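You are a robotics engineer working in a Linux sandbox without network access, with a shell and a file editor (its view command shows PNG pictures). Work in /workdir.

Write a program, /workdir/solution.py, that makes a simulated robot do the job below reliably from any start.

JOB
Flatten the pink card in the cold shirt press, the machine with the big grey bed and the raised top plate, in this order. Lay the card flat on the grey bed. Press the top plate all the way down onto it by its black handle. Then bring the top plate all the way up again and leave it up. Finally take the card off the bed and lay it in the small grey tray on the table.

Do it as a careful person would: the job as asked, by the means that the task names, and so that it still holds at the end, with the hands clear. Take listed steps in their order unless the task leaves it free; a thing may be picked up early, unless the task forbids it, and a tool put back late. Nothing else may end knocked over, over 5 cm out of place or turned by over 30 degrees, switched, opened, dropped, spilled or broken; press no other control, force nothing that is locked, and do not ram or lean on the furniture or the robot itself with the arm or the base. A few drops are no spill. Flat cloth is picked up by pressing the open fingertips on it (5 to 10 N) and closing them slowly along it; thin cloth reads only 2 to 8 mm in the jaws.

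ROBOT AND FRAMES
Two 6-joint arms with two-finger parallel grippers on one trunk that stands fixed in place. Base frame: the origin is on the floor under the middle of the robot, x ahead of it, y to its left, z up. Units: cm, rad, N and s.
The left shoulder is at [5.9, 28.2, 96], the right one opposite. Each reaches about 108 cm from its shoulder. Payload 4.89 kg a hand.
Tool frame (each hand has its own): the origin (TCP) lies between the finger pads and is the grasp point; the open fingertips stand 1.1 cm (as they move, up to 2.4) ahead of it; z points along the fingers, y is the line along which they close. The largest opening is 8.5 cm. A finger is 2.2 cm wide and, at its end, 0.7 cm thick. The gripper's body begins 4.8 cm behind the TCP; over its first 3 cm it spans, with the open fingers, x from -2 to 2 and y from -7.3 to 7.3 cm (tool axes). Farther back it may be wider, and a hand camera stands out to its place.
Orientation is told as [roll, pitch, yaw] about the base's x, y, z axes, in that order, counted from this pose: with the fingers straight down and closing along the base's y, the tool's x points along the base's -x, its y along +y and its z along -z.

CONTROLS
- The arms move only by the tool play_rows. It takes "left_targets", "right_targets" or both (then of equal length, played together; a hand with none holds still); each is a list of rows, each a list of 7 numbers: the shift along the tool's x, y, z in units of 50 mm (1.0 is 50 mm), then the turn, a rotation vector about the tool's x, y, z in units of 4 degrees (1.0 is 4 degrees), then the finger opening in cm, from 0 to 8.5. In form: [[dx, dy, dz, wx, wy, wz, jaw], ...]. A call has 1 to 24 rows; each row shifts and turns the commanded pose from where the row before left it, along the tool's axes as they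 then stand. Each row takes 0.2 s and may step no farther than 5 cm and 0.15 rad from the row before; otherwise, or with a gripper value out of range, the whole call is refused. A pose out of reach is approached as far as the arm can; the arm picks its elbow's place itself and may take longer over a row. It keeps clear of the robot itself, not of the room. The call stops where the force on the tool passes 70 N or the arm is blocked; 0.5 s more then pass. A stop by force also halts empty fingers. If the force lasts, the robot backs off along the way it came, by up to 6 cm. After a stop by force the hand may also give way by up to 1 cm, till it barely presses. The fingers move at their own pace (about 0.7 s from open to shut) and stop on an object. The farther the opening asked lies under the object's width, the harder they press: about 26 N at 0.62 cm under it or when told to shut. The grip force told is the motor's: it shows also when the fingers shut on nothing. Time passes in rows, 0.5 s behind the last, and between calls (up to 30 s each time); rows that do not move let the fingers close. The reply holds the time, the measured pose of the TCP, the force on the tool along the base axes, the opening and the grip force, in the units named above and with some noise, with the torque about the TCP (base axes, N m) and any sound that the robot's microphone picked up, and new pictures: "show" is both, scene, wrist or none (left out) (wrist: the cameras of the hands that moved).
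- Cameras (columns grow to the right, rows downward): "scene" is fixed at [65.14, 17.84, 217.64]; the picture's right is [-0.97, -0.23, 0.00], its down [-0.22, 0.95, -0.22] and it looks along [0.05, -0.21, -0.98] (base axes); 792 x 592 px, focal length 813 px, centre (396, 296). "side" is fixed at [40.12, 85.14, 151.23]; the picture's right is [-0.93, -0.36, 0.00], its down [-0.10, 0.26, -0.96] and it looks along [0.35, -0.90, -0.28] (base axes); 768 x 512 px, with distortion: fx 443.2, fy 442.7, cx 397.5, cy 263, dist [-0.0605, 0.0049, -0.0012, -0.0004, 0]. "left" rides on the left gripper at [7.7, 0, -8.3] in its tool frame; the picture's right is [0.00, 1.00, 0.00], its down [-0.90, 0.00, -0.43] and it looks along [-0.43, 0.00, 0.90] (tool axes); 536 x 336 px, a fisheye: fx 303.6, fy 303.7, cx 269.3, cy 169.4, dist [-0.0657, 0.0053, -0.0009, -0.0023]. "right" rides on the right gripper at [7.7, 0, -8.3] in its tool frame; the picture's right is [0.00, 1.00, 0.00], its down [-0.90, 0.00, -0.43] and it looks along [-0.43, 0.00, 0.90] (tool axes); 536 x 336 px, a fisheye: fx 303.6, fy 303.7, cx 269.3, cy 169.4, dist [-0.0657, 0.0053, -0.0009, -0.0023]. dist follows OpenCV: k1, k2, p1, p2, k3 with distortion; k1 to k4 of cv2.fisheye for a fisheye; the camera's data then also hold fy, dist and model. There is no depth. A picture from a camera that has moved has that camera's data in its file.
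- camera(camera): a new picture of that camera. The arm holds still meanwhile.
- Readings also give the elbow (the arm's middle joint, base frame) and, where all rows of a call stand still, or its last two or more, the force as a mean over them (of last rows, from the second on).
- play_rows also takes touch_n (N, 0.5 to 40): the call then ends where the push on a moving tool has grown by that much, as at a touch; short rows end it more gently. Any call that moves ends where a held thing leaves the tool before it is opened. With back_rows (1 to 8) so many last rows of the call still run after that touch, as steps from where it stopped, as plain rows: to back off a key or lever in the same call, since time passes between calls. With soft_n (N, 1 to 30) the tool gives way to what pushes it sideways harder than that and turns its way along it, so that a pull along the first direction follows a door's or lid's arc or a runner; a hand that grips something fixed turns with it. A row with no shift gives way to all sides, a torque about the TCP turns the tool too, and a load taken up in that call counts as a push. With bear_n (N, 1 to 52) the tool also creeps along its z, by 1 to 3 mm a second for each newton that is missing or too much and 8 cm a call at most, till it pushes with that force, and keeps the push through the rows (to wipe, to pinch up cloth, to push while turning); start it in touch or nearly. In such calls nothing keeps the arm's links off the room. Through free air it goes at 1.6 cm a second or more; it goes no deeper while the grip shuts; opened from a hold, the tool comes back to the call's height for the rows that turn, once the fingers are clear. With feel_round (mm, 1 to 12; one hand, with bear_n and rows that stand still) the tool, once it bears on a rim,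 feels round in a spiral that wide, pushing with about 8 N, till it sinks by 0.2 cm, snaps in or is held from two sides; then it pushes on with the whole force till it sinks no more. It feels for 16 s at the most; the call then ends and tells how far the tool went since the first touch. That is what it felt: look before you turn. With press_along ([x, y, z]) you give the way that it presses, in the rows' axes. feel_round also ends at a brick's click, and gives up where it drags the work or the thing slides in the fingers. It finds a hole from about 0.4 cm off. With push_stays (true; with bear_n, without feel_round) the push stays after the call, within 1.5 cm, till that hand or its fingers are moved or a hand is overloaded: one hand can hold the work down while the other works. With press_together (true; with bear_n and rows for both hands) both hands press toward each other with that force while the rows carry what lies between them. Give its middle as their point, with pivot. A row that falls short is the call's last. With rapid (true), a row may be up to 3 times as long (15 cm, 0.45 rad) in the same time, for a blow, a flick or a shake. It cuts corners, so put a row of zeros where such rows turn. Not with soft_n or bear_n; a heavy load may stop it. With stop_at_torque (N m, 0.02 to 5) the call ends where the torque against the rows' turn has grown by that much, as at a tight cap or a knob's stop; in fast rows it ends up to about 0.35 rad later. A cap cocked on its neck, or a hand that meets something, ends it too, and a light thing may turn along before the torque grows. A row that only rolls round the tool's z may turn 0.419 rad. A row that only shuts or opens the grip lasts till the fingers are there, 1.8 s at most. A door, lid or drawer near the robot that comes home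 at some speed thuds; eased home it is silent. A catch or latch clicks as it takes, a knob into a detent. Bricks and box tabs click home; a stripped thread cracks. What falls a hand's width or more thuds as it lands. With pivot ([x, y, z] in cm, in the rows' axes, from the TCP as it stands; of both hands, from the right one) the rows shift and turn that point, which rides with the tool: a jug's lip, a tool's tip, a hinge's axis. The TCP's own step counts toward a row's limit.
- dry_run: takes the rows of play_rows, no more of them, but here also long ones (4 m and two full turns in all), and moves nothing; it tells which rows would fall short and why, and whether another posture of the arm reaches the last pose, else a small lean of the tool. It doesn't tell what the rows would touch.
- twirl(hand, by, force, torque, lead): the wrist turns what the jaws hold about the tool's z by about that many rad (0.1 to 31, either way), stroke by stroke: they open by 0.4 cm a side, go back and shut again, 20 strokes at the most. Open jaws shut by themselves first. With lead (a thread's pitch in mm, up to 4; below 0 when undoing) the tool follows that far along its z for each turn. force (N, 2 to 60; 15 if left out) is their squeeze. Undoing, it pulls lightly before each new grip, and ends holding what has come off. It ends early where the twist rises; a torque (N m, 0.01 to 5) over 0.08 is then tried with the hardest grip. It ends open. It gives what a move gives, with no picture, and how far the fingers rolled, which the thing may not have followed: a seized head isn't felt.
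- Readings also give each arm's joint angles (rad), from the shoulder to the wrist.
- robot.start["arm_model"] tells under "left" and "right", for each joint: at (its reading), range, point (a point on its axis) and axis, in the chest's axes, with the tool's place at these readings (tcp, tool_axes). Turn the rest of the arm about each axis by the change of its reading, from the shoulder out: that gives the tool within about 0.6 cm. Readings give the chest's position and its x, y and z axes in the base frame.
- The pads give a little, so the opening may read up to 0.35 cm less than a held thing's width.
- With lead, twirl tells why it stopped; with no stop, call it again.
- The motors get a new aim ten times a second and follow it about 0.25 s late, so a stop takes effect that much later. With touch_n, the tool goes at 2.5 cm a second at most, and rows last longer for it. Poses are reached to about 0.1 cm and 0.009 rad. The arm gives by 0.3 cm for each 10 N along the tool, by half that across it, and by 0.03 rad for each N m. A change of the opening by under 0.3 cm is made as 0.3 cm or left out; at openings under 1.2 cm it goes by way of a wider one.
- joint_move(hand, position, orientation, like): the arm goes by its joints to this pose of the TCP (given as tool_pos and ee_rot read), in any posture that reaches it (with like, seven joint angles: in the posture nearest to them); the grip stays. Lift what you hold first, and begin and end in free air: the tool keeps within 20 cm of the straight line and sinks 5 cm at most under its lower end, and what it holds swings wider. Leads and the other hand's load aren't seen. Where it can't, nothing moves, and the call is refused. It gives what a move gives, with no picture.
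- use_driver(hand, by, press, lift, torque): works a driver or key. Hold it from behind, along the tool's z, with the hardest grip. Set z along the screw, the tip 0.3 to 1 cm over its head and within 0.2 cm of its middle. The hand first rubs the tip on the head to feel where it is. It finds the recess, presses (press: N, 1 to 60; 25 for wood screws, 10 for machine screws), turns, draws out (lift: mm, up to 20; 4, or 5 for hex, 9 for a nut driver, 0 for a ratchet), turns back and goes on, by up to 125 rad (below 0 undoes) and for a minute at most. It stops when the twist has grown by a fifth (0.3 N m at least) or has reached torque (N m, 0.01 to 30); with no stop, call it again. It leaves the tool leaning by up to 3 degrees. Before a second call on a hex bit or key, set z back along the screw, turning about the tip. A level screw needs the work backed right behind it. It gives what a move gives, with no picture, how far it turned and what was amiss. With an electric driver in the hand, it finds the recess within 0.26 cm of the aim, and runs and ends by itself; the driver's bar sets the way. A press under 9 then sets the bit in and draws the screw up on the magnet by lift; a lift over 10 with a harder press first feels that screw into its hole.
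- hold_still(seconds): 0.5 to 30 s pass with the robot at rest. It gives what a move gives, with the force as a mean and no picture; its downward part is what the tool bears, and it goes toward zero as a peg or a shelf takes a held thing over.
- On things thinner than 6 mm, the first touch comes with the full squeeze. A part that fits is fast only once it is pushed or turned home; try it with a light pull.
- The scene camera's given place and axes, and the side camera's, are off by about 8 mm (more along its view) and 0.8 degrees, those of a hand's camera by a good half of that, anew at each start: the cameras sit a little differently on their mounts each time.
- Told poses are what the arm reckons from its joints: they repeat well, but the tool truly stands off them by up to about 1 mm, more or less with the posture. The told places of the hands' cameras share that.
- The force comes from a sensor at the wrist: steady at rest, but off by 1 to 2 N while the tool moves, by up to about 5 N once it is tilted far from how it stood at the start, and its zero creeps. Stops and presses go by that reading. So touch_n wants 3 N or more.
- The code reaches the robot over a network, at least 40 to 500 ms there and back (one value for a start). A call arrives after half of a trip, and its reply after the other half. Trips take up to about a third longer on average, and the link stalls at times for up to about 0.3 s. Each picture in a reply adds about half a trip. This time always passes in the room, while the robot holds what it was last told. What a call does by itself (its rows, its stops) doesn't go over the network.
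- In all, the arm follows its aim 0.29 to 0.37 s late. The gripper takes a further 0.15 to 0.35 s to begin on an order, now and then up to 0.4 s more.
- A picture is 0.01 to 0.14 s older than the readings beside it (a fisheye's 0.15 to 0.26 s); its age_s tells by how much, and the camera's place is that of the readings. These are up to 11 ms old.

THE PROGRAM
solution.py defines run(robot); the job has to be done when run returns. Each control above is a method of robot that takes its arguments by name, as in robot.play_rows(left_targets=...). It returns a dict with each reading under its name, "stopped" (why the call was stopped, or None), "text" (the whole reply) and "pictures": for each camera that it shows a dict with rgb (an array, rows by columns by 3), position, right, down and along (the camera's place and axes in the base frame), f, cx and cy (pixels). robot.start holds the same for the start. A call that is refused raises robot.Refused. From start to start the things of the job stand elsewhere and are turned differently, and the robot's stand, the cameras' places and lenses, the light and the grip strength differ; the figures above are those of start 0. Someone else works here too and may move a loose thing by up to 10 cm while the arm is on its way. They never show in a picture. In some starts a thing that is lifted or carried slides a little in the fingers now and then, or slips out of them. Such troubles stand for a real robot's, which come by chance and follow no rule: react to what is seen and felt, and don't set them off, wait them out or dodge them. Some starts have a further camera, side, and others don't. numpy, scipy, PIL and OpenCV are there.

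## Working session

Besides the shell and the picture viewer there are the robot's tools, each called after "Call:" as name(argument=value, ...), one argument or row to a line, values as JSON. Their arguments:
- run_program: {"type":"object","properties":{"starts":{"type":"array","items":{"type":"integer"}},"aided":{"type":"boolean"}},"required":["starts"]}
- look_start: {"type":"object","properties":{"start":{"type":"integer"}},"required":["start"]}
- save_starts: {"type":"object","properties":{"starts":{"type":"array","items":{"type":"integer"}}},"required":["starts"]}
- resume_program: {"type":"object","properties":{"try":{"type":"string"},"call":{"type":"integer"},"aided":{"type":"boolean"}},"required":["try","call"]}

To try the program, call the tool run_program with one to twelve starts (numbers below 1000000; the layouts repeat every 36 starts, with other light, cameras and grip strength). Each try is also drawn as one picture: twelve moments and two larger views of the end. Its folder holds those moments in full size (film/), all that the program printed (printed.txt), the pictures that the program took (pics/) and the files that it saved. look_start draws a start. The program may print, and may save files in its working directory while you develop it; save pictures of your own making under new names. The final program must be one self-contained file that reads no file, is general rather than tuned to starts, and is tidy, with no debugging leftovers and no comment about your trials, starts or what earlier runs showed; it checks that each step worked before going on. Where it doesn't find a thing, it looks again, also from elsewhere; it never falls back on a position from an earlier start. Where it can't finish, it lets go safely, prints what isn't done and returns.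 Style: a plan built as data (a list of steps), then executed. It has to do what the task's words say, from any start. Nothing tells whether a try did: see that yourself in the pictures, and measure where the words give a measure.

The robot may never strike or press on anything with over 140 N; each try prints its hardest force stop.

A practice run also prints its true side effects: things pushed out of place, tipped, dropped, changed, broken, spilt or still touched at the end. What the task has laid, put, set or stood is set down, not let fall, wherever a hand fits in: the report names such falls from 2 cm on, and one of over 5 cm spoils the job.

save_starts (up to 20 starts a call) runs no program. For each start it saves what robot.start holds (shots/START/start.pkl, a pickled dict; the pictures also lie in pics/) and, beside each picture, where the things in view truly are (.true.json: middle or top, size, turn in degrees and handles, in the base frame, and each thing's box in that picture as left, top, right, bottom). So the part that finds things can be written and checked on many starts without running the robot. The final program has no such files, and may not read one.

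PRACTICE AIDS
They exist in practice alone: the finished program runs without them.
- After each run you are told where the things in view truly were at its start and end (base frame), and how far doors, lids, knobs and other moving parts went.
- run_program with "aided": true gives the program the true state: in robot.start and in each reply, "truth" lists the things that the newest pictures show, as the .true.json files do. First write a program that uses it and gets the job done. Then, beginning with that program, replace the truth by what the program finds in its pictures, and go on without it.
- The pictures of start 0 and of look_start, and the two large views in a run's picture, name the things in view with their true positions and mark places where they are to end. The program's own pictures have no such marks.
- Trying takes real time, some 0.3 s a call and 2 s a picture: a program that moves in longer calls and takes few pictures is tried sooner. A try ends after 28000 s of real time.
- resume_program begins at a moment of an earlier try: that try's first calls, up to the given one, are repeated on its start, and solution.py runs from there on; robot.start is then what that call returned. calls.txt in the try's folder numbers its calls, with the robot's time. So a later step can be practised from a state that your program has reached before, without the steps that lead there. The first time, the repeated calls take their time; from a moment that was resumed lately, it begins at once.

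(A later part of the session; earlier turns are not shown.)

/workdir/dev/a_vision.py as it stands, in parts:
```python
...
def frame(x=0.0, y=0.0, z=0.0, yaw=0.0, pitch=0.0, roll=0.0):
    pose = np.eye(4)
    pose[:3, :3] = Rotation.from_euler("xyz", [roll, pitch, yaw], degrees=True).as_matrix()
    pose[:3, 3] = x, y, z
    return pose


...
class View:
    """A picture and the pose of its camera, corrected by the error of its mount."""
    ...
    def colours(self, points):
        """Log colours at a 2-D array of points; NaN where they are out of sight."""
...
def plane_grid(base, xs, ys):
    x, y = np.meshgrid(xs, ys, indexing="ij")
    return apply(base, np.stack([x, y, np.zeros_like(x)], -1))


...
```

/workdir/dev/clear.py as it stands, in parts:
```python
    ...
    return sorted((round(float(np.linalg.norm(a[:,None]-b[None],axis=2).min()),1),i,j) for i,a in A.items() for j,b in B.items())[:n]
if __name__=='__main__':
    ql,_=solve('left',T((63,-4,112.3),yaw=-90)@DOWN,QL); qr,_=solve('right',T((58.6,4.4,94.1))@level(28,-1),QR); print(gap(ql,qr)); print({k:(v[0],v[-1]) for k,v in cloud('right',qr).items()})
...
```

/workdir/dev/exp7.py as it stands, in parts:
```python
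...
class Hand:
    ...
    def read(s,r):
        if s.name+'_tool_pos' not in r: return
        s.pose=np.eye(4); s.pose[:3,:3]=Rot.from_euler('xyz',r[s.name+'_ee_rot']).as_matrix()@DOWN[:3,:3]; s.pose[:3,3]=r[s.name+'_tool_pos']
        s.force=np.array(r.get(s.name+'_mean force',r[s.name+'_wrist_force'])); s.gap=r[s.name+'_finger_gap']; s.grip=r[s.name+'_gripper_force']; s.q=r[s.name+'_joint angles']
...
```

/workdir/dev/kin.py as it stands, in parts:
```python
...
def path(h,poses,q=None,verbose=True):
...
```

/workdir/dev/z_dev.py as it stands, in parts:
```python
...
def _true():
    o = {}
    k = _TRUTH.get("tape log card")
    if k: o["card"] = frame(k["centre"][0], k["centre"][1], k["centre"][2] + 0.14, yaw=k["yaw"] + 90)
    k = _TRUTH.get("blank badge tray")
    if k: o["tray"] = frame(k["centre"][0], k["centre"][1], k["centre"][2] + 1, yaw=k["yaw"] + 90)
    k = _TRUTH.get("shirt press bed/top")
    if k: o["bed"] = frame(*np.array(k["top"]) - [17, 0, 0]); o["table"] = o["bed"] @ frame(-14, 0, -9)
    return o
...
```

Call:
run_program(
  starts=[90008,144008,144005,144019,144020,144001,144033,144012,144026,144030,144017,144003],
  aided=false,
)

```text
start 90008: the program ran to its end; ended at 347 s after 157 calls; force stops 0; side effects: none; picture: runs/033_start90008/film.png
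truly, at the start (base frame, cm): tape log card middle [62.0, 17.5, 86.1], turned 5.0 degrees; shirt press bed top [87.0, 9.0, 95.0], turned -90.0 degrees; shirt press platen middle [95.1, 9.0, 117.4], turned to 55.0 degrees (shut 0.0, open 55.0); blank badge tray top [63.0, -10.0, 86.3], turned -90.0 degrees; old notes cassette middle [64.0, -27.0, 86.4], turned -85.0 degrees; badge press lever middle [92.5, -31.0, 126.8], turned to -0.0 degrees (shut 0.0, open 60.0); scrap tape reel middle [66.0, -44.0, 86.5], turned 15.0 degrees; blank badge tray middle [63.0, -10.0, 87.0], turned -90.0 degrees
truly, at the end (base frame, cm): tape log card middle [62.8, -9.9, 86.4], turned 91.0 degrees; shirt press bed top [87.0, 9.0, 95.0], turned -90.0 degrees; shirt press platen middle [95.1, 9.0, 117.4], turned to 55.0 degrees (shut 0.0, open 55.0); blank badge tray top [63.0, -10.0, 86.3], turned -90.0 degrees; old notes cassette middle [64.0, -27.0, 86.4], turned -85.0 degrees; scrap tape reel middle [66.0, -44.0, 86.5], turned 15.0 degrees; blank badge tray middle [63.0, -10.0, 87.0], turned -90.0 degrees; bulk eraser switch middle [76.0, -54.0, 90.3], turned to -0.0 degrees (shut 0.0, open 50.0); sticky tape reel middle [66.2, -64.0, 86.5], turned 25.0 degrees
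truly, parts that move: shirt press platen turns from 0 (shut) to 55 (open) degrees: 55 at the start, 0.2 to 55 on the way, 55 at the end; badge press lever turns from 0 (shut) to 60 (open) degrees: -0 at the start, -0 to -0 on the way, -0 at the end; bulk eraser switch turns from 0 (shut) to 50 (open) degrees: -0 at the start, -0 to -0 on the way, -0 at the end; shirt press switch turns from 0 (shut) to 50 (open) degrees: -0 at the start, -0 to -0 on the way, -0 at the end; badge press ram slides from 0 (shut) to 52 (open) mm: 0 at the start, 0 to 0 on the way, 0 at the end
Done: the card was pressed and lies in the tray.

start 144008: the program ran to its end; ended at 374 s after 158 calls; force stops 0; side effects: none; picture: runs/033_start144008/film.png
truly, at the start (base frame, cm): tape log card middle [62.0, 17.5, 86.1], turned 5.0 degrees; shirt press bed top [87.0, 9.0, 95.0], turned -90.0 degrees; shirt press platen middle [95.1, 9.0, 117.4], turned to 55.0 degrees (shut 0.0, open 55.0); blank badge tray top [63.0, -10.0, 86.3], turned -90.0 degrees; old notes cassette middle [64.0, -27.0, 86.4], turned -85.0 degrees; badge press lever middle [92.5, -31.0, 126.8], turned to -0.0 degrees (shut 0.0, open 60.0); scrap tape reel middle [66.0, -44.0, 86.5], turned 15.0 degrees; blank badge tray middle [63.0, -10.0, 87.0], turned -90.0 degrees
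truly, at the end (base frame, cm): tape log card middle [63.1, -10.2, 86.4], turned 91.0 degrees; shirt press bed top [87.0, 9.0, 95.0], turned -90.0 degrees; shirt press platen middle [95.1, 9.0, 117.4], turned to 55.0 degrees (shut 0.0, open 55.0); blank badge tray top [63.1, -10.0, 86.3], turned -90.0 degrees; old notes cassette middle [64.0, -27.0, 86.4], turned -85.0 degrees; scrap tape reel middle [66.0, -44.0, 86.5], turned 15.0 degrees; blank badge tray middle [63.1, -10.0, 87.0], turned -90.0 degrees; bulk eraser switch middle [76.0, -54.0, 90.3], turned to -0.0 degrees (shut 0.0, open 50.0); sticky tape reel middle [66.2, -64.0, 86.5], turned 25.0 degrees
truly, parts that move: shirt press platen turns from 0 (shut) to 55 (open) degrees: 55 at the start, 0.2 to 55 on the way, 55 at the end; badge press lever turns from 0 (shut) to 60 (open) degrees: -0 at the start, -0 to -0 on the way, -0 at the end; bulk eraser switch turns from 0 (shut) to 50 (open) degrees: -0 at the start, -0 to -0 on the way, -0 at the end; shirt press switch turns from 0 (shut) to 50 (open) degrees: -0 at the start, -0 to -0 on the way, -0 at the end; badge press ram slides from 0 (shut) to 52 (open) mm: 0 at the start, 0 to 0 on the way, 0 at the end
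Done: the card was pressed and lies in the tray.

start 144005: the program ran to its end; ended at 351 s after 157 calls; force stops 0; side effects: none; picture: runs/033_start144005/film.png
truly, at the start (base frame, cm): tape log card middle [61.2, 15.5, 86.1], turned 133.0 degrees; shirt press bed top [87.0, 9.0, 95.0], turned -90.0 degrees; shirt press platen middle [95.1, 9.0, 117.4], turned to 55.0 degrees (shut 0.0, open 55.0); blank badge tray top [63.0, -10.0, 86.3], turned -90.0 degrees; old notes cassette middle [64.0, -27.0, 86.4], turned -85.0 degrees; badge press lever middle [92.5, -31.0, 126.8], turned to -0.0 degrees (shut 0.0, open 60.0); scrap tape reel middle [66.0, -44.0, 86.5], turned 15.0 degrees; blank badge tray middle [63.0, -10.0, 87.0], turned -90.0 degrees
truly, at the end (base frame, cm): tape log card middle [63.0, -9.9, 86.4], turned 90.0 degrees; shirt press bed top [87.0, 9.0, 95.0], turned -90.0 degrees; shirt press platen middle [95.1, 9.0, 117.4], turned to 55.0 degrees (shut 0.0, open 55.0); blank badge tray top [63.0, -10.0, 86.3], turned -90.0 degrees; old notes cassette middle [64.0, -27.0, 86.4], turned -85.0 degrees; scrap tape reel middle [66.0, -44.0, 86.5], turned 15.0 degrees; blank badge tray middle [63.0, -10.0, 87.0], turned -90.0 degrees; bulk eraser switch middle [76.0, -54.0, 90.3], turned to -0.0 degrees (shut 0.0, open 50.0); sticky tape reel middle [66.2, -64.0, 86.5], turned 25.0 degrees
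truly, parts that move: shirt press platen turns from 0 (shut) to 55 (open) degrees: 55 at the start, 0.2 to 55 on the way, 55 at the end; badge press lever turns from 0 (shut) to 60 (open) degrees: -0 at the start, -0 to -0 on the way, -0 at the end; bulk eraser switch turns from 0 (shut) to 50 (open) degrees: -0 at the start, -0 to -0 on the way, -0 at the end; shirt press switch turns from 0 (shut) to 50 (open) degrees: -0 at the start, -0 to -0 on the way, -0 at the end; badge press ram slides from 0 (shut) to 52 (open) mm: 0 at the start, 0 to 0 on the way, 0 at the end
Done: the card was pressed and lies in the tray.

start 144019: the program ran to its end; ended at 214 s after 135 calls; force stops 0; side effects: none; picture: runs/033_start144019/film.png
truly, at the start (base frame, cm): tape log card middle [68.3, 11.8, 86.1], turned 57.0 degrees; shirt press bed top [92.0, 9.0, 95.0], turned -90.0 degrees; shirt press platen middle [100.1, 9.0, 117.4], turned to 55.0 degrees (shut 0.0, open 55.0); blank badge tray top [68.0, -10.0, 86.3], turned -90.0 degrees; old notes cassette middle [69.0, -27.0, 86.4], turned -85.0 degrees; blank badge tray middle [68.0, -10.0, 87.0], turned -90.0 degrees; scrap tape reel middle [71.0, -44.0, 86.5], turned 15.0 degrees
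truly, at the end (base frame, cm): tape log card middle [68.3, 11.8, 86.1], turned 57.0 degrees; shirt press bed top [92.0, 9.0, 95.0], turned -90.0 degrees; shirt press platen middle [100.1, 9.0, 117.4], turned to 55.0 degrees (shut 0.0, open 55.0); blank badge tray top [68.0, -10.0, 86.3], turned -90.0 degrees; old notes cassette middle [69.0, -27.0, 86.4], turned -85.0 degrees; scrap tape reel middle [71.0, -44.0, 86.5], turned 15.0 degrees; blank badge tray middle [68.0, -10.0, 87.0], turned -90.0 degrees
truly, parts that move: shirt press platen turns from 0 (shut) to 55 (open) degrees: 55 at the start, 55 to 55 on the way, 55 at the end; badge press ram slides from 0 (shut) to 52 (open) mm: 0 at the start, 0 to 0 on the way, 0 at the end; badge press lever turns from 0 (shut) to 60 (open) degrees: -0 at the start, -0 to -0 on the way, -0 at the end
Setback in find_bed: the bed is not in sight
Setback in check_scene: not everything was found
Setback in find_bed: the bed is not in sight
Setback in check_scene: not everything was found
Setback in find_bed: the bed is not in sight
Setback in check_scene: not everything was found
Setback in find_bed: the bed is not in sight
Setback in check_scene: not everything was found
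Not done: find the card, the press and the tray; lay the card flat on the bed; press the top plate all the way down; bring the top plate all the way up; lay the card in the tray; move the hands clear.

start 144020: the program ran to its end; ended at 360 s after 158 calls; force stops 0; side effects: none; picture: runs/033_start144020/film.png
truly, at the start (base frame, cm): tape log card middle [61.6, -3.2, 86.1], turned 57.0 degrees; shirt press bed top [87.0, -1.0, 95.0], turned -90.0 degrees; shirt press platen middle [95.1, -1.0, 117.4], turned to 55.0 degrees (shut 0.0, open 55.0); blank badge tray top [63.0, -20.0, 86.3], turned -90.0 degrees; blank badge tray middle [63.0, -20.0, 87.0], turned -90.0 degrees; old notes cassette middle [64.0, -37.0, 86.4], turned -85.0 degrees; badge press lever middle [92.5, -41.0, 126.8], turned to -0.0 degrees (shut 0.0, open 60.0)
truly, at the end (base frame, cm): tape log card middle [63.0, -19.8, 86.4], turned 91.0 degrees; shirt press bed top [87.0, -1.0, 95.0], turned -90.0 degrees; shirt press platen middle [95.1, -1.0, 117.4], turned to 55.0 degrees (shut 0.0, open 55.0); blank badge tray top [63.1, -20.0, 86.3], turned -90.0 degrees; old notes cassette middle [64.0, -37.0, 86.4], turned -85.0 degrees; blank badge tray middle [63.1, -20.0, 87.0], turned -90.0 degrees; scrap tape reel middle [66.0, -54.0, 86.5], turned 15.0 degrees
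truly, parts that move: shirt press platen turns from 0 (shut) to 55 (open) degrees: 55 at the start, 0.2 to 55 on the way, 55 at the end; badge press lever turns from 0 (shut) to 60 (open) degrees: -0 at the start, -0 to -0 on the way, -0 at the end; shirt press switch turns from 0 (shut) to 50 (open) degrees: -0 at the start, -0 to -0 on the way, -0 at the end; badge press ram slides from 0 (shut) to 52 (open) mm: 0 at the start, 0 to 0 on the way, 0 at the end
Done: the card was pressed and lies in the tray.

start 144001: the program ran to its end; ended at 320 s after 155 calls; force stops 0; side effects: none; picture: runs/033_start144001/film.png
truly, at the start (base frame, cm): tape log card middle [64.0, 4.7, 86.1], turned 108.0 degrees; shirt press bed top [87.0, 4.0, 95.0], turned -90.0 degrees; shirt press platen middle [95.1, 4.0, 117.4], turned to 55.0 degrees (shut 0.0, open 55.0); blank badge tray top [63.0, -15.0, 86.3], turned -90.0 degrees; old notes cassette middle [64.0, -32.0, 86.4], turned -85.0 degrees; blank badge tray middle [63.0, -15.0, 87.0], turned -90.0 degrees; badge press lever middle [92.5, -36.0, 126.8], turned to -0.0 degrees (shut 0.0, open 60.0); scrap tape reel middle [66.0, -49.0, 86.5], turned 15.0 degrees
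truly, at the end (base frame, cm): tape log card middle [63.1, -14.7, 86.4], turned 90.0 degrees; shirt press bed top [87.0, 4.0, 95.0], turned -90.0 degrees; shirt press platen middle [95.1, 4.0, 117.4], turned to 55.0 degrees (shut 0.0, open 55.0); blank badge tray top [63.1, -15.0, 86.3], turned -90.0 degrees; old notes cassette middle [64.0, -32.0, 86.4], turned -85.0 degrees; scrap tape reel middle [66.0, -49.0, 86.5], turned 15.0 degrees; blank badge tray middle [63.1, -15.0, 87.0], turned -90.0 degrees
truly, parts that move: shirt press platen turns from 0 (shut) to 55 (open) degrees: 55 at the start, 0.2 to 55 on the way, 55 at the end; badge press lever turns from 0 (shut) to 60 (open) degrees: -0 at the start, -0 to -0 on the way, -0 at the end; shirt press switch turns from 0 (shut) to 50 (open) degrees: -0 at the start, -0 to -0 on the way, -0 at the end; badge press ram slides from 0 (shut) to 52 (open) mm: 0 at the start, 0 to 0 on the way, 0 at the end
Done: the card was pressed and lies in the tray.

start 144033: the program ran to its end; ended at 333 s after 166 calls; force stops 0; side effects: none; picture: runs/033_start144033/film.png
truly, at the start (base frame, cm): tape log card middle [64.5, 10.8, 86.1], turned -80.0 degrees; shirt press bed top [87.0, 9.0, 95.0], turned -90.0 degrees; shirt press platen middle [95.1, 9.0, 117.4], turned to 55.0 degrees (shut 0.0, open 55.0); blank badge tray top [63.0, -10.0, 86.3], turned -90.0 degrees; old notes cassette middle [64.0, -27.0, 86.4], turned -85.0 degrees; badge press lever middle [92.5, -31.0, 126.8], turned to -0.0 degrees (shut 0.0, open 60.0); scrap tape reel middle [66.0, -44.0, 86.5], turned 15.0 degrees; blank badge tray middle [63.0, -10.0, 87.0], turned -90.0 degrees
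truly, at the end (base frame, cm): tape log card middle [62.9, -9.7, 86.4], turned -92.0 degrees; shirt press bed top [87.0, 9.0, 95.0], turned -90.0 degrees; shirt press platen middle [95.1, 9.0, 117.4], turned to 55.0 degrees (shut 0.0, open 55.0); blank badge tray top [63.1, -10.0, 86.3], turned -90.0 degrees; old notes cassette middle [64.0, -27.0, 86.4], turned -85.0 degrees; scrap tape reel middle [66.0, -44.0, 86.5], turned 15.0 degrees; blank badge tray middle [63.1, -10.0, 87.0], turned -90.0 degrees; bulk eraser switch middle [76.0, -54.0, 90.3], turned to -0.0 degrees (shut 0.0, open 50.0); sticky tape reel middle [66.2, -64.0, 86.5], turned 25.0 degrees
truly, parts that move: shirt press platen turns from 0 (shut) to 55 (open) degrees: 55 at the start, 0.2 to 55 on the way, 55 at the end; badge press lever turns from 0 (shut) to 60 (open) degrees: -0 at the start, -0 to -0 on the way, -0 at the end; bulk eraser switch turns from 0 (shut) to 50 (open) degrees: -0 at the start, -0 to -0 on the way, -0 at the end; badge press ram slides from 0 (shut) to 52 (open) mm: 0 at the start, 0 to 0 on the way, 0 at the end; shirt press switch turns from 0 (shut) to 50 (open) degrees: -0 at the start, -0 to -0 on the way, -0 at the end
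Done: the card was pressed and lies in the tray.

start 144012: the program ran to its end; ended at 453 s after 179 calls; force stops 0; side effects: none; picture: runs/033_start144012/film.png
truly, at the start (base frame, cm): tape log card middle [62.5, -4.5, 86.1], turned 17.0 degrees; shirt press bed top [87.0, -1.0, 95.0], turned -90.0 degrees; shirt press platen middle [95.1, -1.0, 117.4], turned to 55.0 degrees (shut 0.0, open 55.0); blank badge tray top [63.0, -20.0, 86.3], turned -90.0 degrees; blank badge tray middle [63.0, -20.0, 87.0], turned -90.0 degrees; old notes cassette middle [64.0, -37.0, 86.4], turned -85.0 degrees; badge press lever middle [92.5, -41.0, 126.8], turned to -0.0 degrees (shut 0.0, open 60.0)
truly, at the end (base frame, cm): tape log card middle [63.3, -19.8, 86.4], turned 90.0 degrees; shirt press bed top [87.0, -1.0, 95.0], turned -90.0 degrees; shirt press platen middle [95.1, -1.0, 117.4], turned to 55.0 degrees (shut 0.0, open 55.0); blank badge tray top [63.0, -20.0, 86.3], turned -90.0 degrees; old notes cassette middle [64.0, -37.0, 86.4], turned -85.0 degrees; blank badge tray middle [63.0, -20.0, 87.0], turned -90.0 degrees; scrap tape reel middle [66.0, -54.0, 86.5], turned 15.0 degrees
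truly, parts that move: shirt press platen turns from 0 (shut) to 55 (open) degrees: 55 at the start, 0.2 to 55 on the way, 55 at the end; badge press lever turns from 0 (shut) to 60 (open) degrees: -0 at the start, -0 to -0 on the way, -0 at the end; badge press ram slides from 0 (shut) to 52 (open) mm: 0 at the start, 0 to 0 on the way, 0 at the end; shirt press switch turns from 0 (shut) to 50 (open) degrees: -0 at the start, -0 to -0 on the way, -0 at the end
Done: the card was pressed and lies in the tray.

start 144026: the program ran to its end; ended at 423 s after 177 calls; force stops 0; side effects: none; picture: runs/033_start144026/film.png
truly, at the start (base frame, cm): tape log card middle [62.2, 10.6, 86.1], turned 17.0 degrees; shirt press bed top [87.0, 4.0, 95.0], turned -90.0 degrees; shirt press platen middle [95.1, 4.0, 117.4], turned to 55.0 degrees (shut 0.0, open 55.0); blank badge tray top [63.0, -15.0, 86.3], turned -90.0 degrees; old notes cassette middle [64.0, -32.0, 86.4], turned -85.0 degrees; blank badge tray middle [63.0, -15.0, 87.0], turned -90.0 degrees; badge press lever middle [92.5, -36.0, 126.8], turned to -0.0 degrees (shut 0.0, open 60.0); scrap tape reel middle [66.0, -49.0, 86.5], turned 15.0 degrees
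truly, at the end (base frame, cm): tape log card middle [62.9, -14.8, 86.4], turned 89.0 degrees; shirt press bed top [87.0, 4.0, 95.0], turned -90.0 degrees; shirt press platen middle [95.1, 4.0, 117.4], turned to 55.0 degrees (shut 0.0, open 55.0); blank badge tray top [63.1, -15.0, 86.3], turned -90.0 degrees; old notes cassette middle [64.0, -32.0, 86.4], turned -85.0 degrees; scrap tape reel middle [66.0, -49.0, 86.5], turned 15.0 degrees; blank badge tray middle [63.1, -15.0, 87.0], turned -90.0 degrees
truly, parts that move: shirt press platen turns from 0 (shut) to 55 (open) degrees: 55 at the start, 0.2 to 55 on the way, 55 at the end; badge press lever turns from 0 (shut) to 60 (open) degrees: -0 at the start, -0 to -0 on the way, -0 at the end; bulk eraser switch turns from 0 (shut) to 50 (open) degrees: -0 at the start, -0 to -0 on the way, -0 at the end; badge press ram slides from 0 (shut) to 52 (open) mm: 0 at the start, 0 to 0 on the way, 0 at the end; shirt press switch turns from 0 (shut) to 50 (open) degrees: -0 at the start, -0 to -0 on the way, -0 at the end
Done: the card was pressed and lies in the tray.

start 144030: the program ran to its end; ended at 397 s after 160 calls; force stops 0; side effects: none; picture: runs/033_start144030/film.png
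truly, at the start (base frame, cm): tape log card middle [60.1, -3.8, 86.1], turned 80.0 degrees; shirt press bed top [87.0, -1.0, 95.0], turned -90.0 degrees; shirt press platen middle [95.1, -1.0, 117.4], turned to 55.0 degrees (shut 0.0, open 55.0); blank badge tray top [63.0, -20.0, 86.3], turned -90.0 degrees; blank badge tray middle [63.0, -20.0, 87.0], turned -90.0 degrees; old notes cassette middle [64.0, -37.0, 86.4], turned -85.0 degrees; badge press lever middle [92.5, -41.0, 126.8], turned to -0.0 degrees (shut 0.0, open 60.0)
truly, at the end (base frame, cm): tape log card middle [62.8, -19.9, 86.4], turned 91.0 degrees; shirt press bed top [87.0, -1.0, 95.0], turned -90.0 degrees; shirt press platen middle [95.1, -1.0, 117.4], turned to 55.0 degrees (shut 0.0, open 55.0); blank badge tray top [63.1, -20.0, 86.3], turned -90.0 degrees; old notes cassette middle [64.0, -37.0, 86.4], turned -85.0 degrees; blank badge tray middle [63.1, -20.0, 87.0], turned -90.0 degrees; scrap tape reel middle [66.0, -54.0, 86.5], turned 15.0 degrees
truly, parts that move: shirt press platen turns from 0 (shut) to 55 (open) degrees: 55 at the start, 0.2 to 55 on the way, 55 at the end; badge press lever turns from 0 (shut) to 60 (open) degrees: -0 at the start, -0 to -0 on the way, -0 at the end; shirt press switch turns from 0 (shut) to 50 (open) degrees: -0 at the start, -0 to -0 on the way, -0 at the end; badge press ram slides from 0 (shut) to 52 (open) mm: 0 at the start, 0 to 0 on the way, 0 at the end
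Done: the card was pressed and lies in the tray.

start 144017: the program ran to its end; ended at 367 s after 158 calls; force stops 0; side effects: none; picture: runs/033_start144017/film.png
truly, at the start (base frame, cm): tape log card middle [62.4, 2.6, 86.1], turned -153.0 degrees; shirt press bed top [87.0, -1.0, 95.0], turned -90.0 degrees; shirt press platen middle [95.1, -1.0, 117.4], turned to 55.0 degrees (shut 0.0, open 55.0); blank badge tray top [63.0, -20.0, 86.3], turned -90.0 degrees; blank badge tray middle [63.0, -20.0, 87.0], turned -90.0 degrees; old notes cassette middle [64.0, -37.0, 86.4], turned -85.0 degrees; badge press lever middle [92.5, -41.0, 126.8], turned to -0.0 degrees (shut 0.0, open 60.0)
truly, at the end (base frame, cm): tape log card middle [62.8, -19.7, 86.4], turned -89.0 degrees; shirt press bed top [87.0, -1.0, 95.0], turned -90.0 degrees; shirt press platen middle [95.1, -1.0, 117.4], turned to 55.0 degrees (shut 0.0, open 55.0); blank badge tray top [63.1, -20.0, 86.3], turned -90.0 degrees; old notes cassette middle [64.0, -37.0, 86.4], turned -85.0 degrees; blank badge tray middle [63.1, -20.0, 87.0], turned -90.0 degrees; scrap tape reel middle [66.0, -54.0, 86.5], turned 15.0 degrees
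truly, parts that move: shirt press platen turns from 0 (shut) to 55 (open) degrees: 55 at the start, 0.2 to 55 on the way, 55 at the end; badge press lever turns from 0 (shut) to 60 (open) degrees: -0 at the start, -0 to -0 on the way, -0 at the end; shirt press switch turns from 0 (shut) to 50 (open) degrees: -0 at the start, -0 to -0 on the way, -0 at the end; badge press ram slides from 0 (shut) to 52 (open) mm: 0 at the start, 0 to 0 on the way, 0 at the end
Done: the card was pressed and lies in the tray.

start 144003: the program ran to its end; ended at 367 s after 158 calls; force stops 0; side effects: none; picture: runs/033_start144003/film.png
truly, at the start (base frame, cm): tape log card middle [61.2, 15.2, 86.1], turned -59.0 degrees; shirt press bed top [87.0, 9.0, 95.0], turned -90.0 degrees; shirt press platen middle [95.1, 9.0, 117.4], turned to 55.0 degrees (shut 0.0, open 55.0); blank badge tray top [63.0, -10.0, 86.3], turned -90.0 degrees; old notes cassette middle [64.0, -27.0, 86.4], turned -85.0 degrees; badge press lever middle [92.5, -31.0, 126.8], turned to -0.0 degrees (shut 0.0, open 60.0); scrap tape reel middle [66.0, -44.0, 86.5], turned 15.0 degrees; blank badge tray middle [63.0, -10.0, 87.0], turned -90.0 degrees
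truly, at the end (base frame, cm): tape log card middle [62.8, -9.9, 86.4], turned -91.0 degrees; shirt press bed top [87.0, 9.0, 95.0], turned -90.0 degrees; shirt press platen middle [95.1, 9.0, 117.4], turned to 55.0 degrees (shut 0.0, open 55.0); blank badge tray top [63.0, -10.0, 86.3], turned -90.0 degrees; old notes cassette middle [64.0, -27.0, 86.4], turned -85.0 degrees; scrap tape reel middle [66.0, -44.0, 86.5], turned 15.0 degrees; blank badge tray middle [63.0, -10.0, 87.0], turned -90.0 degrees; bulk eraser switch middle [76.0, -54.0, 90.3], turned to -0.0 degrees (shut 0.0, open 50.0); sticky tape reel middle [66.2, -64.0, 86.5], turned 25.0 degrees
truly, parts that move: shirt press platen turns from 0 (shut) to 55 (open) degrees: 55 at the start, 0.2 to 55 on the way, 55 at the end; badge press lever turns from 0 (shut) to 60 (open) degrees: -0 at the start, -0 to -0 on the way, -0 at the end; bulk eraser switch turns from 0 (shut) to 50 (open) degrees: -0 at the start, -0 to -0 on the way, -0 at the end; badge press ram slides from 0 (shut) to 52 (open) mm: 0 at the start, 0 to 0 on the way, 0 at the end; shirt press switch turns from 0 (shut) to 50 (open) degrees: -0 at the start, -0 to -0 on the way, -0 at the end
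Done: the card was pressed and lies in the tray.
```

```bash
cd /workdir; cat dev/a_vision.py dev/b_motion.py | diff - solution.py && echo "solution.py = clean build"; cd runs/033_start144019; ls pics | grep png | tr '\n' ' '; python3 -c "
from PIL import Image, ImageDraw
import glob
fs=sorted(glob.glob('pics/*_left.png'))[1:13]
W,H=536,336
m=Image.new('RGB',(W*3,H*4))
for i,f in enumerate(fs):
    im=Image.open(f).convert('RGB'); ImageDraw.Draw(im).text((5,5),f,fill=(255,255,0))
    m.paste(im,((i%3)*W,(i//3)*H))
m.save('/workdir/dev/m3.png')
"; cat $(ls pics/*_left.json | sed -n 8p)
```

```text
solution.py = clean build
000_left.png 000_right.png 000_scene.png 000_side.png 006_scene.png 009_left.png 013_left.png 017_left.png 021_left.png 025_left.png 029_left.png 033_left.png 036_left.png 040_left.png 047_scene.png 050_left.png 054_left.png 058_left.png 062_left.png 066_left.png 070_left.png 074_left.png 077_left.png 081_left.png 088_scene.png 091_left.png 095_left.png 098_left.png 102_left.png 105_left.png 109_left.png 112_left.png 116_left.png 119_left.png 126_scene.png 129_left.png 132_left.png 136_left.png 139_left.png 143_left.png 146_left.png 150_left.png 153_left.png 156_left.png {"position": [61.38, 12.29, 120.38], "right": [-0.0037, 1.0, -0.0025], "down": [0.902, 0.0044, 0.4318], "along": [0.4318, -0.0007, -0.902], "f": 303.6, "cx": 269.3, "cy": 169.4, "fy": 303.7, "dist": [-0.0657, 0.0053, -0.0009, -0.0023], "model": "fisheye", "age_s": 0.224}
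```

View /workdir/dev/m3.png

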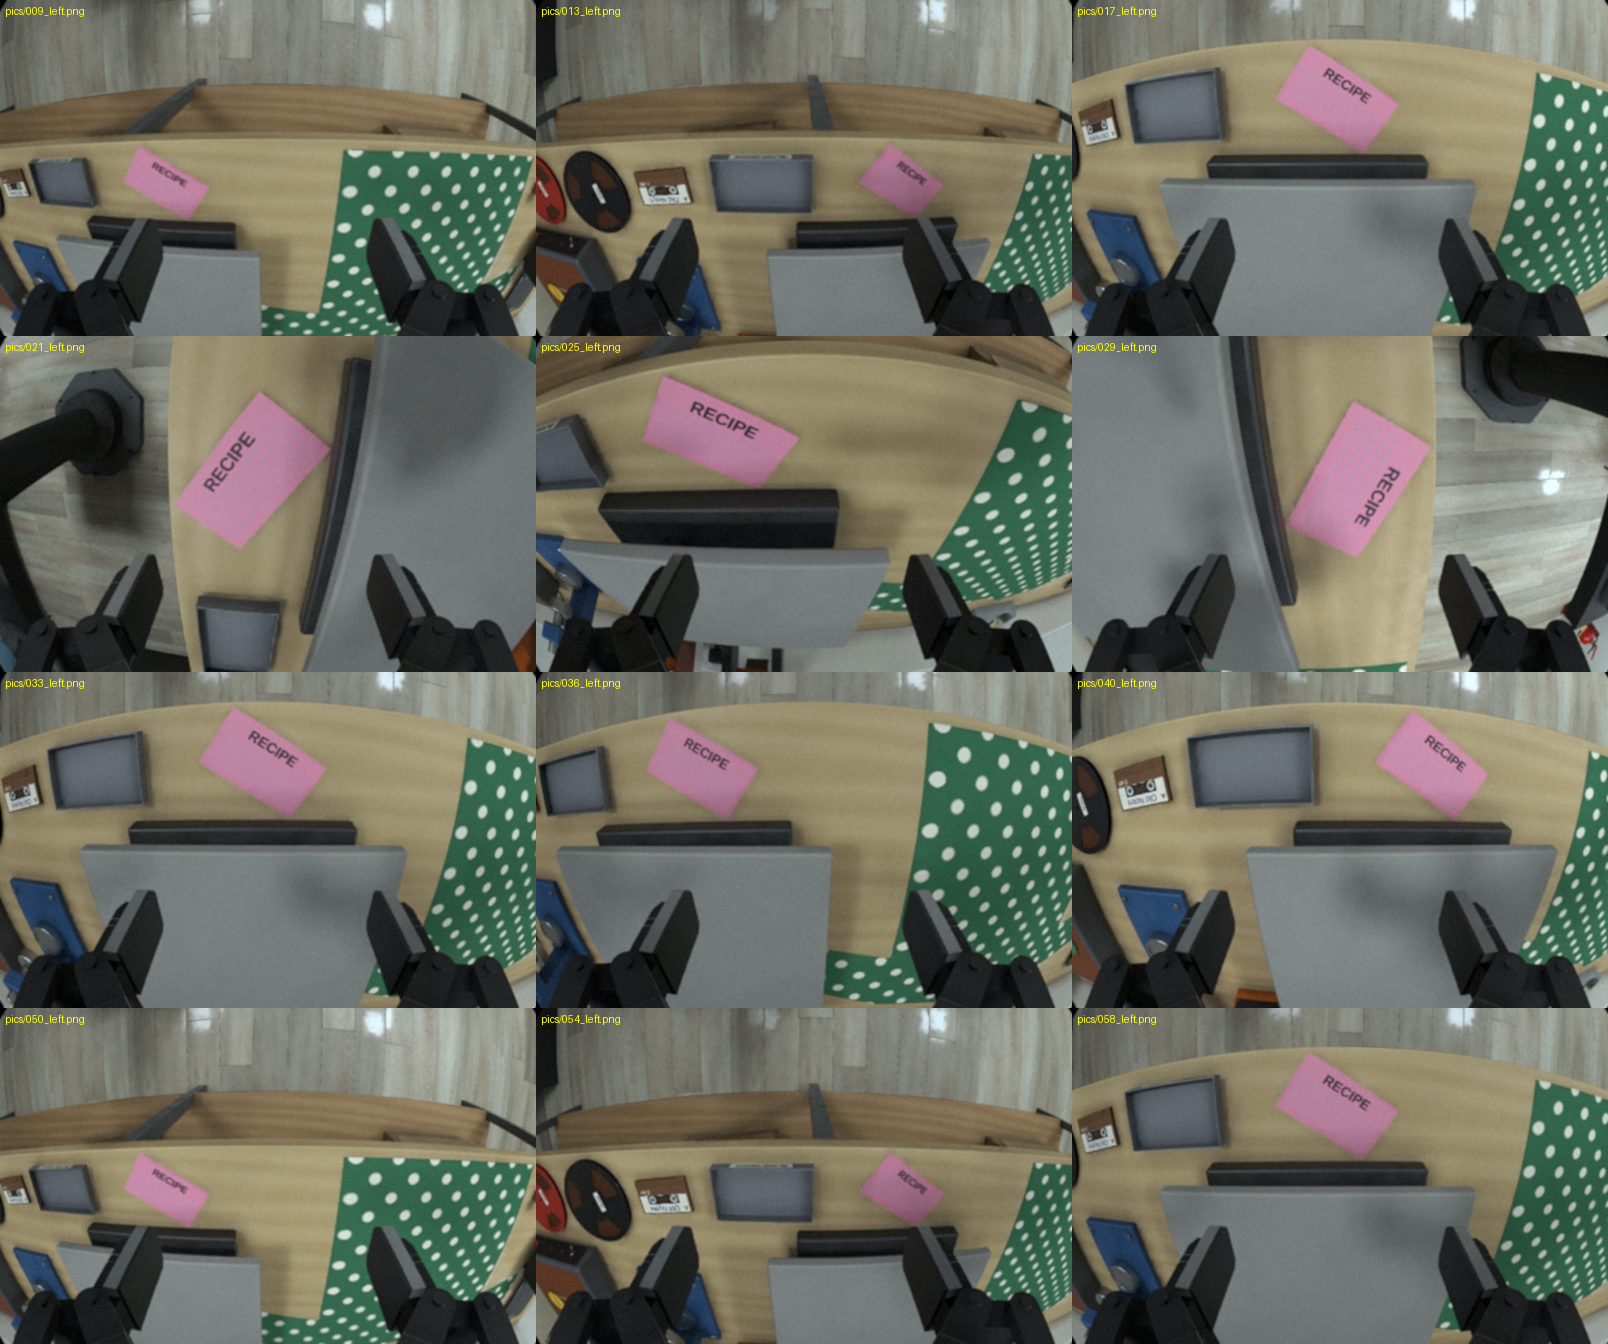

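```bash
cd /workdir; cat > dev/colstat.py <<'EOF'
import sys, glob, json, os, re, pickle
import numpy as np
from PIL import Image
exec(open('/workdir/dev/a_vision.py').read())
def load(f):
    d=json.load(open(f.replace('.png','.json'))); d['rgb']=np.array(Image.open(f).convert('RGB')); return d
def truth(start):
    T={}
    for f in glob.glob(f'/workdir/shots/{start%36}/pics/*.true.json'):
        for t in json.load(open(f))['things']: T[t['name']+('/top' if 'top' in t else '')]=t
    k=T['tape log card']; o={'card':frame(k['centre'][0],k['centre'][1],86.24,yaw=k['yaw']+90)}
    o['bed']=frame(*np.array(T['shirt press bed/top']['top'])-[17,0,0]); o['table']=o['bed']@frame(-14,0,-9)
    o['tray']=o['bed']@frame(-7,-19,-7)
    return o
def runs():
    seen={}
    for d in sorted(glob.glob('/workdir/runs/0*_start*')):
        n=int(os.path.basename(d)[:3]); s=int(d.split('start')[1])
        fs=sorted(glob.glob(d+'/pics/*_left.png'))
        if n>=13 and len(fs)>=10 and os.path.exists(d+'/calls.txt') and s not in seen: seen[s]=(d,fs)
    return seen
if __name__=='__main__':
    rows=[]
    for s,(d,fs) in runs().items():
        T=truth(s); v=View(load(fs[3]))
        def med(base,xs,ys):
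            c=np.nanmedian(v.colours(plane_grid(base,xs,ys)).reshape(-1,3),0); return [c[0]-c[1],c[2]-c[1],c[1]]
        rows.append((s,*med(T['card'],np.linspace(-3,3,9),np.linspace(-5,5,9)),*med(T['bed'],np.linspace(1,6,9),np.linspace(-10,10,19)),
                     *med(T['table'],np.linspace(1,10,9),np.linspace(-10,20,29)),*med(T['tray']@frame(z=-1.7),np.linspace(-2,2,9),np.linspace(-5,3,9))))
    rows.sort(key=lambda r:r[5]-r[4]); np.set_printoptions(precision=2,suppress=True,linewidth=200)
    print('start | card r b g | bed r b g | wood r b g | tray r b g')
    for r in rows: print('%7d'%r[0],' | '.join(' '.join('%5.2f'%x for x in r[1+3*i:4+3*i]) for i in range(4)))
    a=np.array(rows)[:,1:]; print('mean',np.nanmean(a,0)); print('std ',np.nanstd(a,0))
    for n,i in (('bed-card',(3,0)),('bed-wood',(3,6)),('card-wood',(0,6)),('tray-wood',(9,6))):
        x=a[:,i[0]:i[0]+3]-a[:,i[1]:i[1]+3]; print(n,np.nanmean(x,0),np.nanstd(x,0),np.nanmin(x,0),np.nanmax(x,0))
EOF
python3 dev/colstat.py
```

```text
start | card r b g | bed r b g | wood r b g | tray r b g
     28  0.50 -0.02  4.90 |  0.15 -0.22  4.78 |  0.29 -0.42  4.98 |  0.13 -0.15  4.67
   7232  0.55  0.05  4.84 |  0.15 -0.16  4.77 |  0.31 -0.35  4.90 |  0.12 -0.09  4.65
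     10  0.54  0.05  4.85 |  0.15 -0.14  4.79 |  0.30 -0.34  4.92 |  0.14 -0.08  4.64
     22  0.51  0.04  4.85 |  0.12 -0.16  4.76 |  0.28 -0.35  4.92 |  0.11 -0.09  4.70
   7227  0.50  0.03  4.88 |  0.11 -0.16  4.59 |  0.25 -0.40  4.93 |  0.09 -0.10  4.72
 144033  0.50  0.05  4.92 |  0.12 -0.15  4.88 |  0.28 -0.35  5.00 |  0.12 -0.08  4.73
 144012  0.46  0.06  5.09 |  0.13 -0.14  4.77 |  0.27 -0.35  5.13 |  0.11 -0.08  4.92
   7230  0.43  0.03  4.99 |  0.10 -0.16  4.88 |  0.28 -0.34  5.04 |  0.09 -0.10  4.75
 144030  0.47  0.05  5.02 |  0.11 -0.15  4.83 |  0.28 -0.33  5.04 |  0.09 -0.09  4.81
    208  0.50  0.05  4.92 |  0.11 -0.15  4.86 |  0.26 -0.35  5.00 |  0.10 -0.09  4.75
   7226  0.51  0.06  4.89 |  0.11 -0.14  4.89 |  0.27 -0.36  4.97 |  0.11 -0.07  4.76
  90002  0.47  0.05  4.87 |  0.10 -0.15  4.77 |  0.25 -0.37  4.94 |  0.08 -0.09  4.59
     19  0.37  0.05  5.19 |  0.13 -0.12  5.14 |  0.27 -0.32  5.25 |  0.12 -0.07  5.04
  90000  0.50  0.06  4.85 |  0.11 -0.14  4.77 |  0.29 -0.32  4.92 |  0.09 -0.07  4.62
   7224  0.50  0.07  5.00 |  0.13 -0.12  4.83 |  0.31 -0.31  5.07 |  0.11 -0.05  4.77
    124  0.43  0.04  5.12 |  0.09 -0.15  5.07 |  0.26 -0.34  5.19 |  0.08 -0.09  4.98
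   7225  0.47  0.06  4.92 |  0.10 -0.14  4.78 |  0.24 -0.36  4.97 |  0.07 -0.08  4.75
   7233  0.44  0.06  5.11 |  0.11 -0.12  5.06 |  0.27 -0.32  5.19 |  0.10 -0.06  4.96
    120  0.46  0.05  5.09 |  0.09 -0.15  4.83 |  0.24 -0.35  5.15 |  0.07 -0.09  4.91
    125  0.48  0.05  4.96 |  0.09 -0.14  4.93 |  0.24 -0.36  5.03 |  0.08 -0.08  4.76
   7220  0.47  0.07  5.00 |  0.10 -0.13  4.77 |  0.27 -0.31  5.05 |  0.08 -0.06  4.82
      4  0.43  0.06  5.07 |  0.10 -0.13  4.98 |  0.25 -0.32  5.16 |  0.09 -0.08  4.85
  90009  0.44  0.06  4.98 |  0.11 -0.12  4.92 |  0.26 -0.33  5.04 |  0.10 -0.07  4.80
    319  0.44  0.07  5.02 |  0.11 -0.12  4.79 |  0.24 -0.34  5.05 |  0.08 -0.06  4.90
    128  0.45  0.06  4.92 |  0.08 -0.14  4.69 |  0.25 -0.33  4.99 |  0.06 -0.07  4.68
  36023  0.44  0.05  5.11 |  0.08 -0.13  5.05 |  0.24 -0.34  5.17 |  0.07 -0.08  4.94
 144008  0.45  0.05  5.02 |  0.07 -0.15  4.96 |  0.24 -0.35  5.09 |  0.06 -0.08  4.81
      0  0.45  0.07  4.97 |  0.09 -0.13  4.83 |  0.25 -0.31  5.02 |  0.07 -0.06  4.74
  90005  0.49  0.07  4.95 |  0.10 -0.12  4.87 |  0.26 -0.33  5.00 |  0.08 -0.05  4.70
  90006  0.42  0.05  5.12 |  0.08 -0.13  5.07 |  0.24 -0.34  5.19 |  0.07 -0.08  4.98
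  36031  0.41  0.07  5.08 |  0.08 -0.13  4.90 |  0.22 -0.34  5.15 |  0.06 -0.06  4.94
  90011  0.47  0.06  4.93 |  0.07 -0.14  4.79 |  0.24 -0.33  5.01 |  0.06 -0.07  4.72
 144017  0.47  0.08  4.97 |  0.09 -0.12  4.90 |  0.25 -0.33  5.04 |  0.08 -0.06  4.75
 144005  0.45  0.06  5.03 |  0.08 -0.13  4.99 |  0.25 -0.33  5.08 |  0.08 -0.07  4.84
   7234  0.49  0.09  4.91 |  0.10 -0.11  4.78 |  0.26 -0.31  4.97 |  0.08 -0.05  4.73
    129  0.48  0.08  5.04 |  0.08 -0.13  4.96 |  0.24 -0.32  5.12 |  0.06 -0.06  4.86
 144001  0.45  0.08  5.07 |  0.09 -0.11  4.96 |  0.24 -0.31  5.17 |  0.07 -0.05  4.89
  90007  0.43  0.05  5.05 |  0.06 -0.14  5.00 |  0.22 -0.35  5.11 |  0.05 -0.07  4.80
 144020  0.47  0.09  5.07 |  0.09 -0.11  4.85 |  0.25 -0.30  5.11 |  0.07 -0.04  4.86
    431  0.46  0.08  5.01 |  0.08 -0.11  4.90 |  0.26 -0.30  5.06 |  0.07 -0.05  4.76
    131  0.43  0.07  5.04 |  0.08 -0.11  4.94 |  0.25 -0.31  5.10 |  0.08 -0.05  4.81
  36035  0.37  0.06  5.01 |  0.07 -0.12  4.92 |  0.24 -0.31  5.04 |  0.06 -0.07  4.82
  36014  0.45  0.07  4.92 |  0.06 -0.13  4.85 |  0.23 -0.33  4.99 |  0.05 -0.07  4.70
   7229  0.47  0.09  4.95 |  0.09 -0.10  4.89 |  0.23 -0.33  5.03 |  0.08 -0.03  4.72
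      1  0.44  0.07  4.89 |  0.06 -0.13  4.81 |  0.23 -0.33  4.96 |  0.05 -0.07  4.73
 144003  0.47  0.08  4.97 |  0.08 -0.11  4.90 |  0.24 -0.32  5.01 |  0.07 -0.05  4.70
  90003  0.46  0.06  5.06 |  0.06 -0.13  5.02 |  0.23 -0.32  5.12 |  0.05 -0.07  4.88
    126  0.30  0.07  5.26 |  0.08 -0.11  5.21 |  0.23 -0.33  5.29 |  0.06 -0.06  5.07
      3  0.41  0.06  5.14 |  0.05 -0.13  5.02 |  0.23 -0.31  5.18 |  0.04 -0.07  4.99
    122  0.36  0.07  5.17 |  0.08 -0.11  5.13 |  0.22 -0.31  5.22 |  0.06 -0.05  4.99
  90008  0.45  0.08  4.85 |  0.07 -0.12  4.77 |  0.22 -0.33  4.92 |  0.05 -0.05  4.63
  36021  0.36  0.07  5.19 |  0.08 -0.10  5.18 |  0.24 -0.31  5.24 |  0.06 -0.06  5.06
   7212  0.42  0.07  5.10 |  0.05 -0.12  4.84 |  0.21 -0.34  5.14 |  0.04 -0.07  4.93
  90004  0.36  0.09  5.19 |  0.09 -0.08  5.17 |  0.23 -0.29  5.28 |  0.07 -0.03  5.02
  36022  0.44  0.08  5.05 |  0.06 -0.11  5.00 |  0.22 -0.31  5.11 |  0.05 -0.04  4.88
   7215  0.43  0.10  5.05 |  0.05 -0.11  4.73 |  0.21 -0.30  5.11 |  0.04 -0.03  4.90
  90001  0.42  0.09  5.04 |  0.05 -0.11  5.00 |  0.22 -0.30  5.10 |  0.05 -0.04  4.89
    127  0.47  0.10  4.93 |  0.06 -0.10  4.86 |  0.22 -0.29  5.02 |  0.04 -0.03  4.70
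  36017  0.44  0.10  4.87 |  0.07 -0.09  4.78 |  0.22 -0.30  4.94 |  0.05 -0.03  4.70
  36019  0.41  0.09  4.94 |  0.03 -0.12  4.79 |  0.18 -0.32  5.02 |  0.01 -0.05  4.74
      2  0.35  0.08  5.18 |  0.06 -0.10  5.11 |  0.21 -0.29  5.25 |  0.04 -0.04  4.98
    121  0.46  0.09  5.05 |  0.06 -0.09  4.98 |  0.24 -0.28  5.14 |  0.04 -0.03  4.85
 144026  0.42  0.10  4.99 |  0.05 -0.10  4.95 |  0.21 -0.30  5.06 |  0.05 -0.03  4.79
    135  0.45  0.12  4.89 |  0.06 -0.09  4.62 |  0.22 -0.30  4.95 |  0.04 -0.02  4.68
  36028  0.34  0.08  5.06 |  0.04 -0.10  5.01 |  0.19 -0.30  5.12 |  0.03 -0.05  4.87
    123  0.43  0.12  5.04 |  0.06 -0.07  4.95 |  0.22 -0.28  5.09 |  0.04 -0.01  4.84
  36013  0.43  0.11  4.96 |  0.05 -0.07  4.90 |  0.22 -0.28  5.03 |  0.04 -0.01  4.75
  36016  0.41  0.13  4.97 |  0.04 -0.07  4.89 |  0.21 -0.26  5.04 |  0.03  0.00  4.75
  90010  0.41  0.13  4.87 |  0.04 -0.06  4.80 |  0.20 -0.27  4.95 |  0.02  0.00  4.70
  36018  0.40  0.11  4.99 |  0.00 -0.09  4.79 |  0.17 -0.29  5.02 | -0.02 -0.02  4.79
 144019  0.33  0.20  4.96 | -0.05  0.00  4.92 |  0.11 -0.20  5.04 | -0.07  0.06  4.76
mean [ 0.44  0.07  5.    0.08 -0.12  4.9   0.24 -0.32  5.06  0.07 -0.06  4.81]
std  [0.05 0.03 0.1  0.03 0.03 0.13 0.03 0.03 0.1  0.03 0.03 0.11]
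bed-card [-0.36 -0.19 -0.11] [0.04 0.01 0.08] [-0.41 -0.21 -0.33] [-0.22 -0.17  0.  ]
bed-wood [-0.16  0.2  -0.17] [0.01 0.01 0.07] [-0.18  0.18 -0.38] [-0.13  0.23 -0.06]
card-wood [ 0.2   0.39 -0.06] [0.04 0.01 0.02] [ 0.07  0.36 -0.09] [ 0.25  0.43 -0.02]
tray-wood [-0.17  0.26 -0.25] [0.01 0.01 0.04] [-0.2   0.23 -0.35] [-0.15  0.3  -0.14]
```

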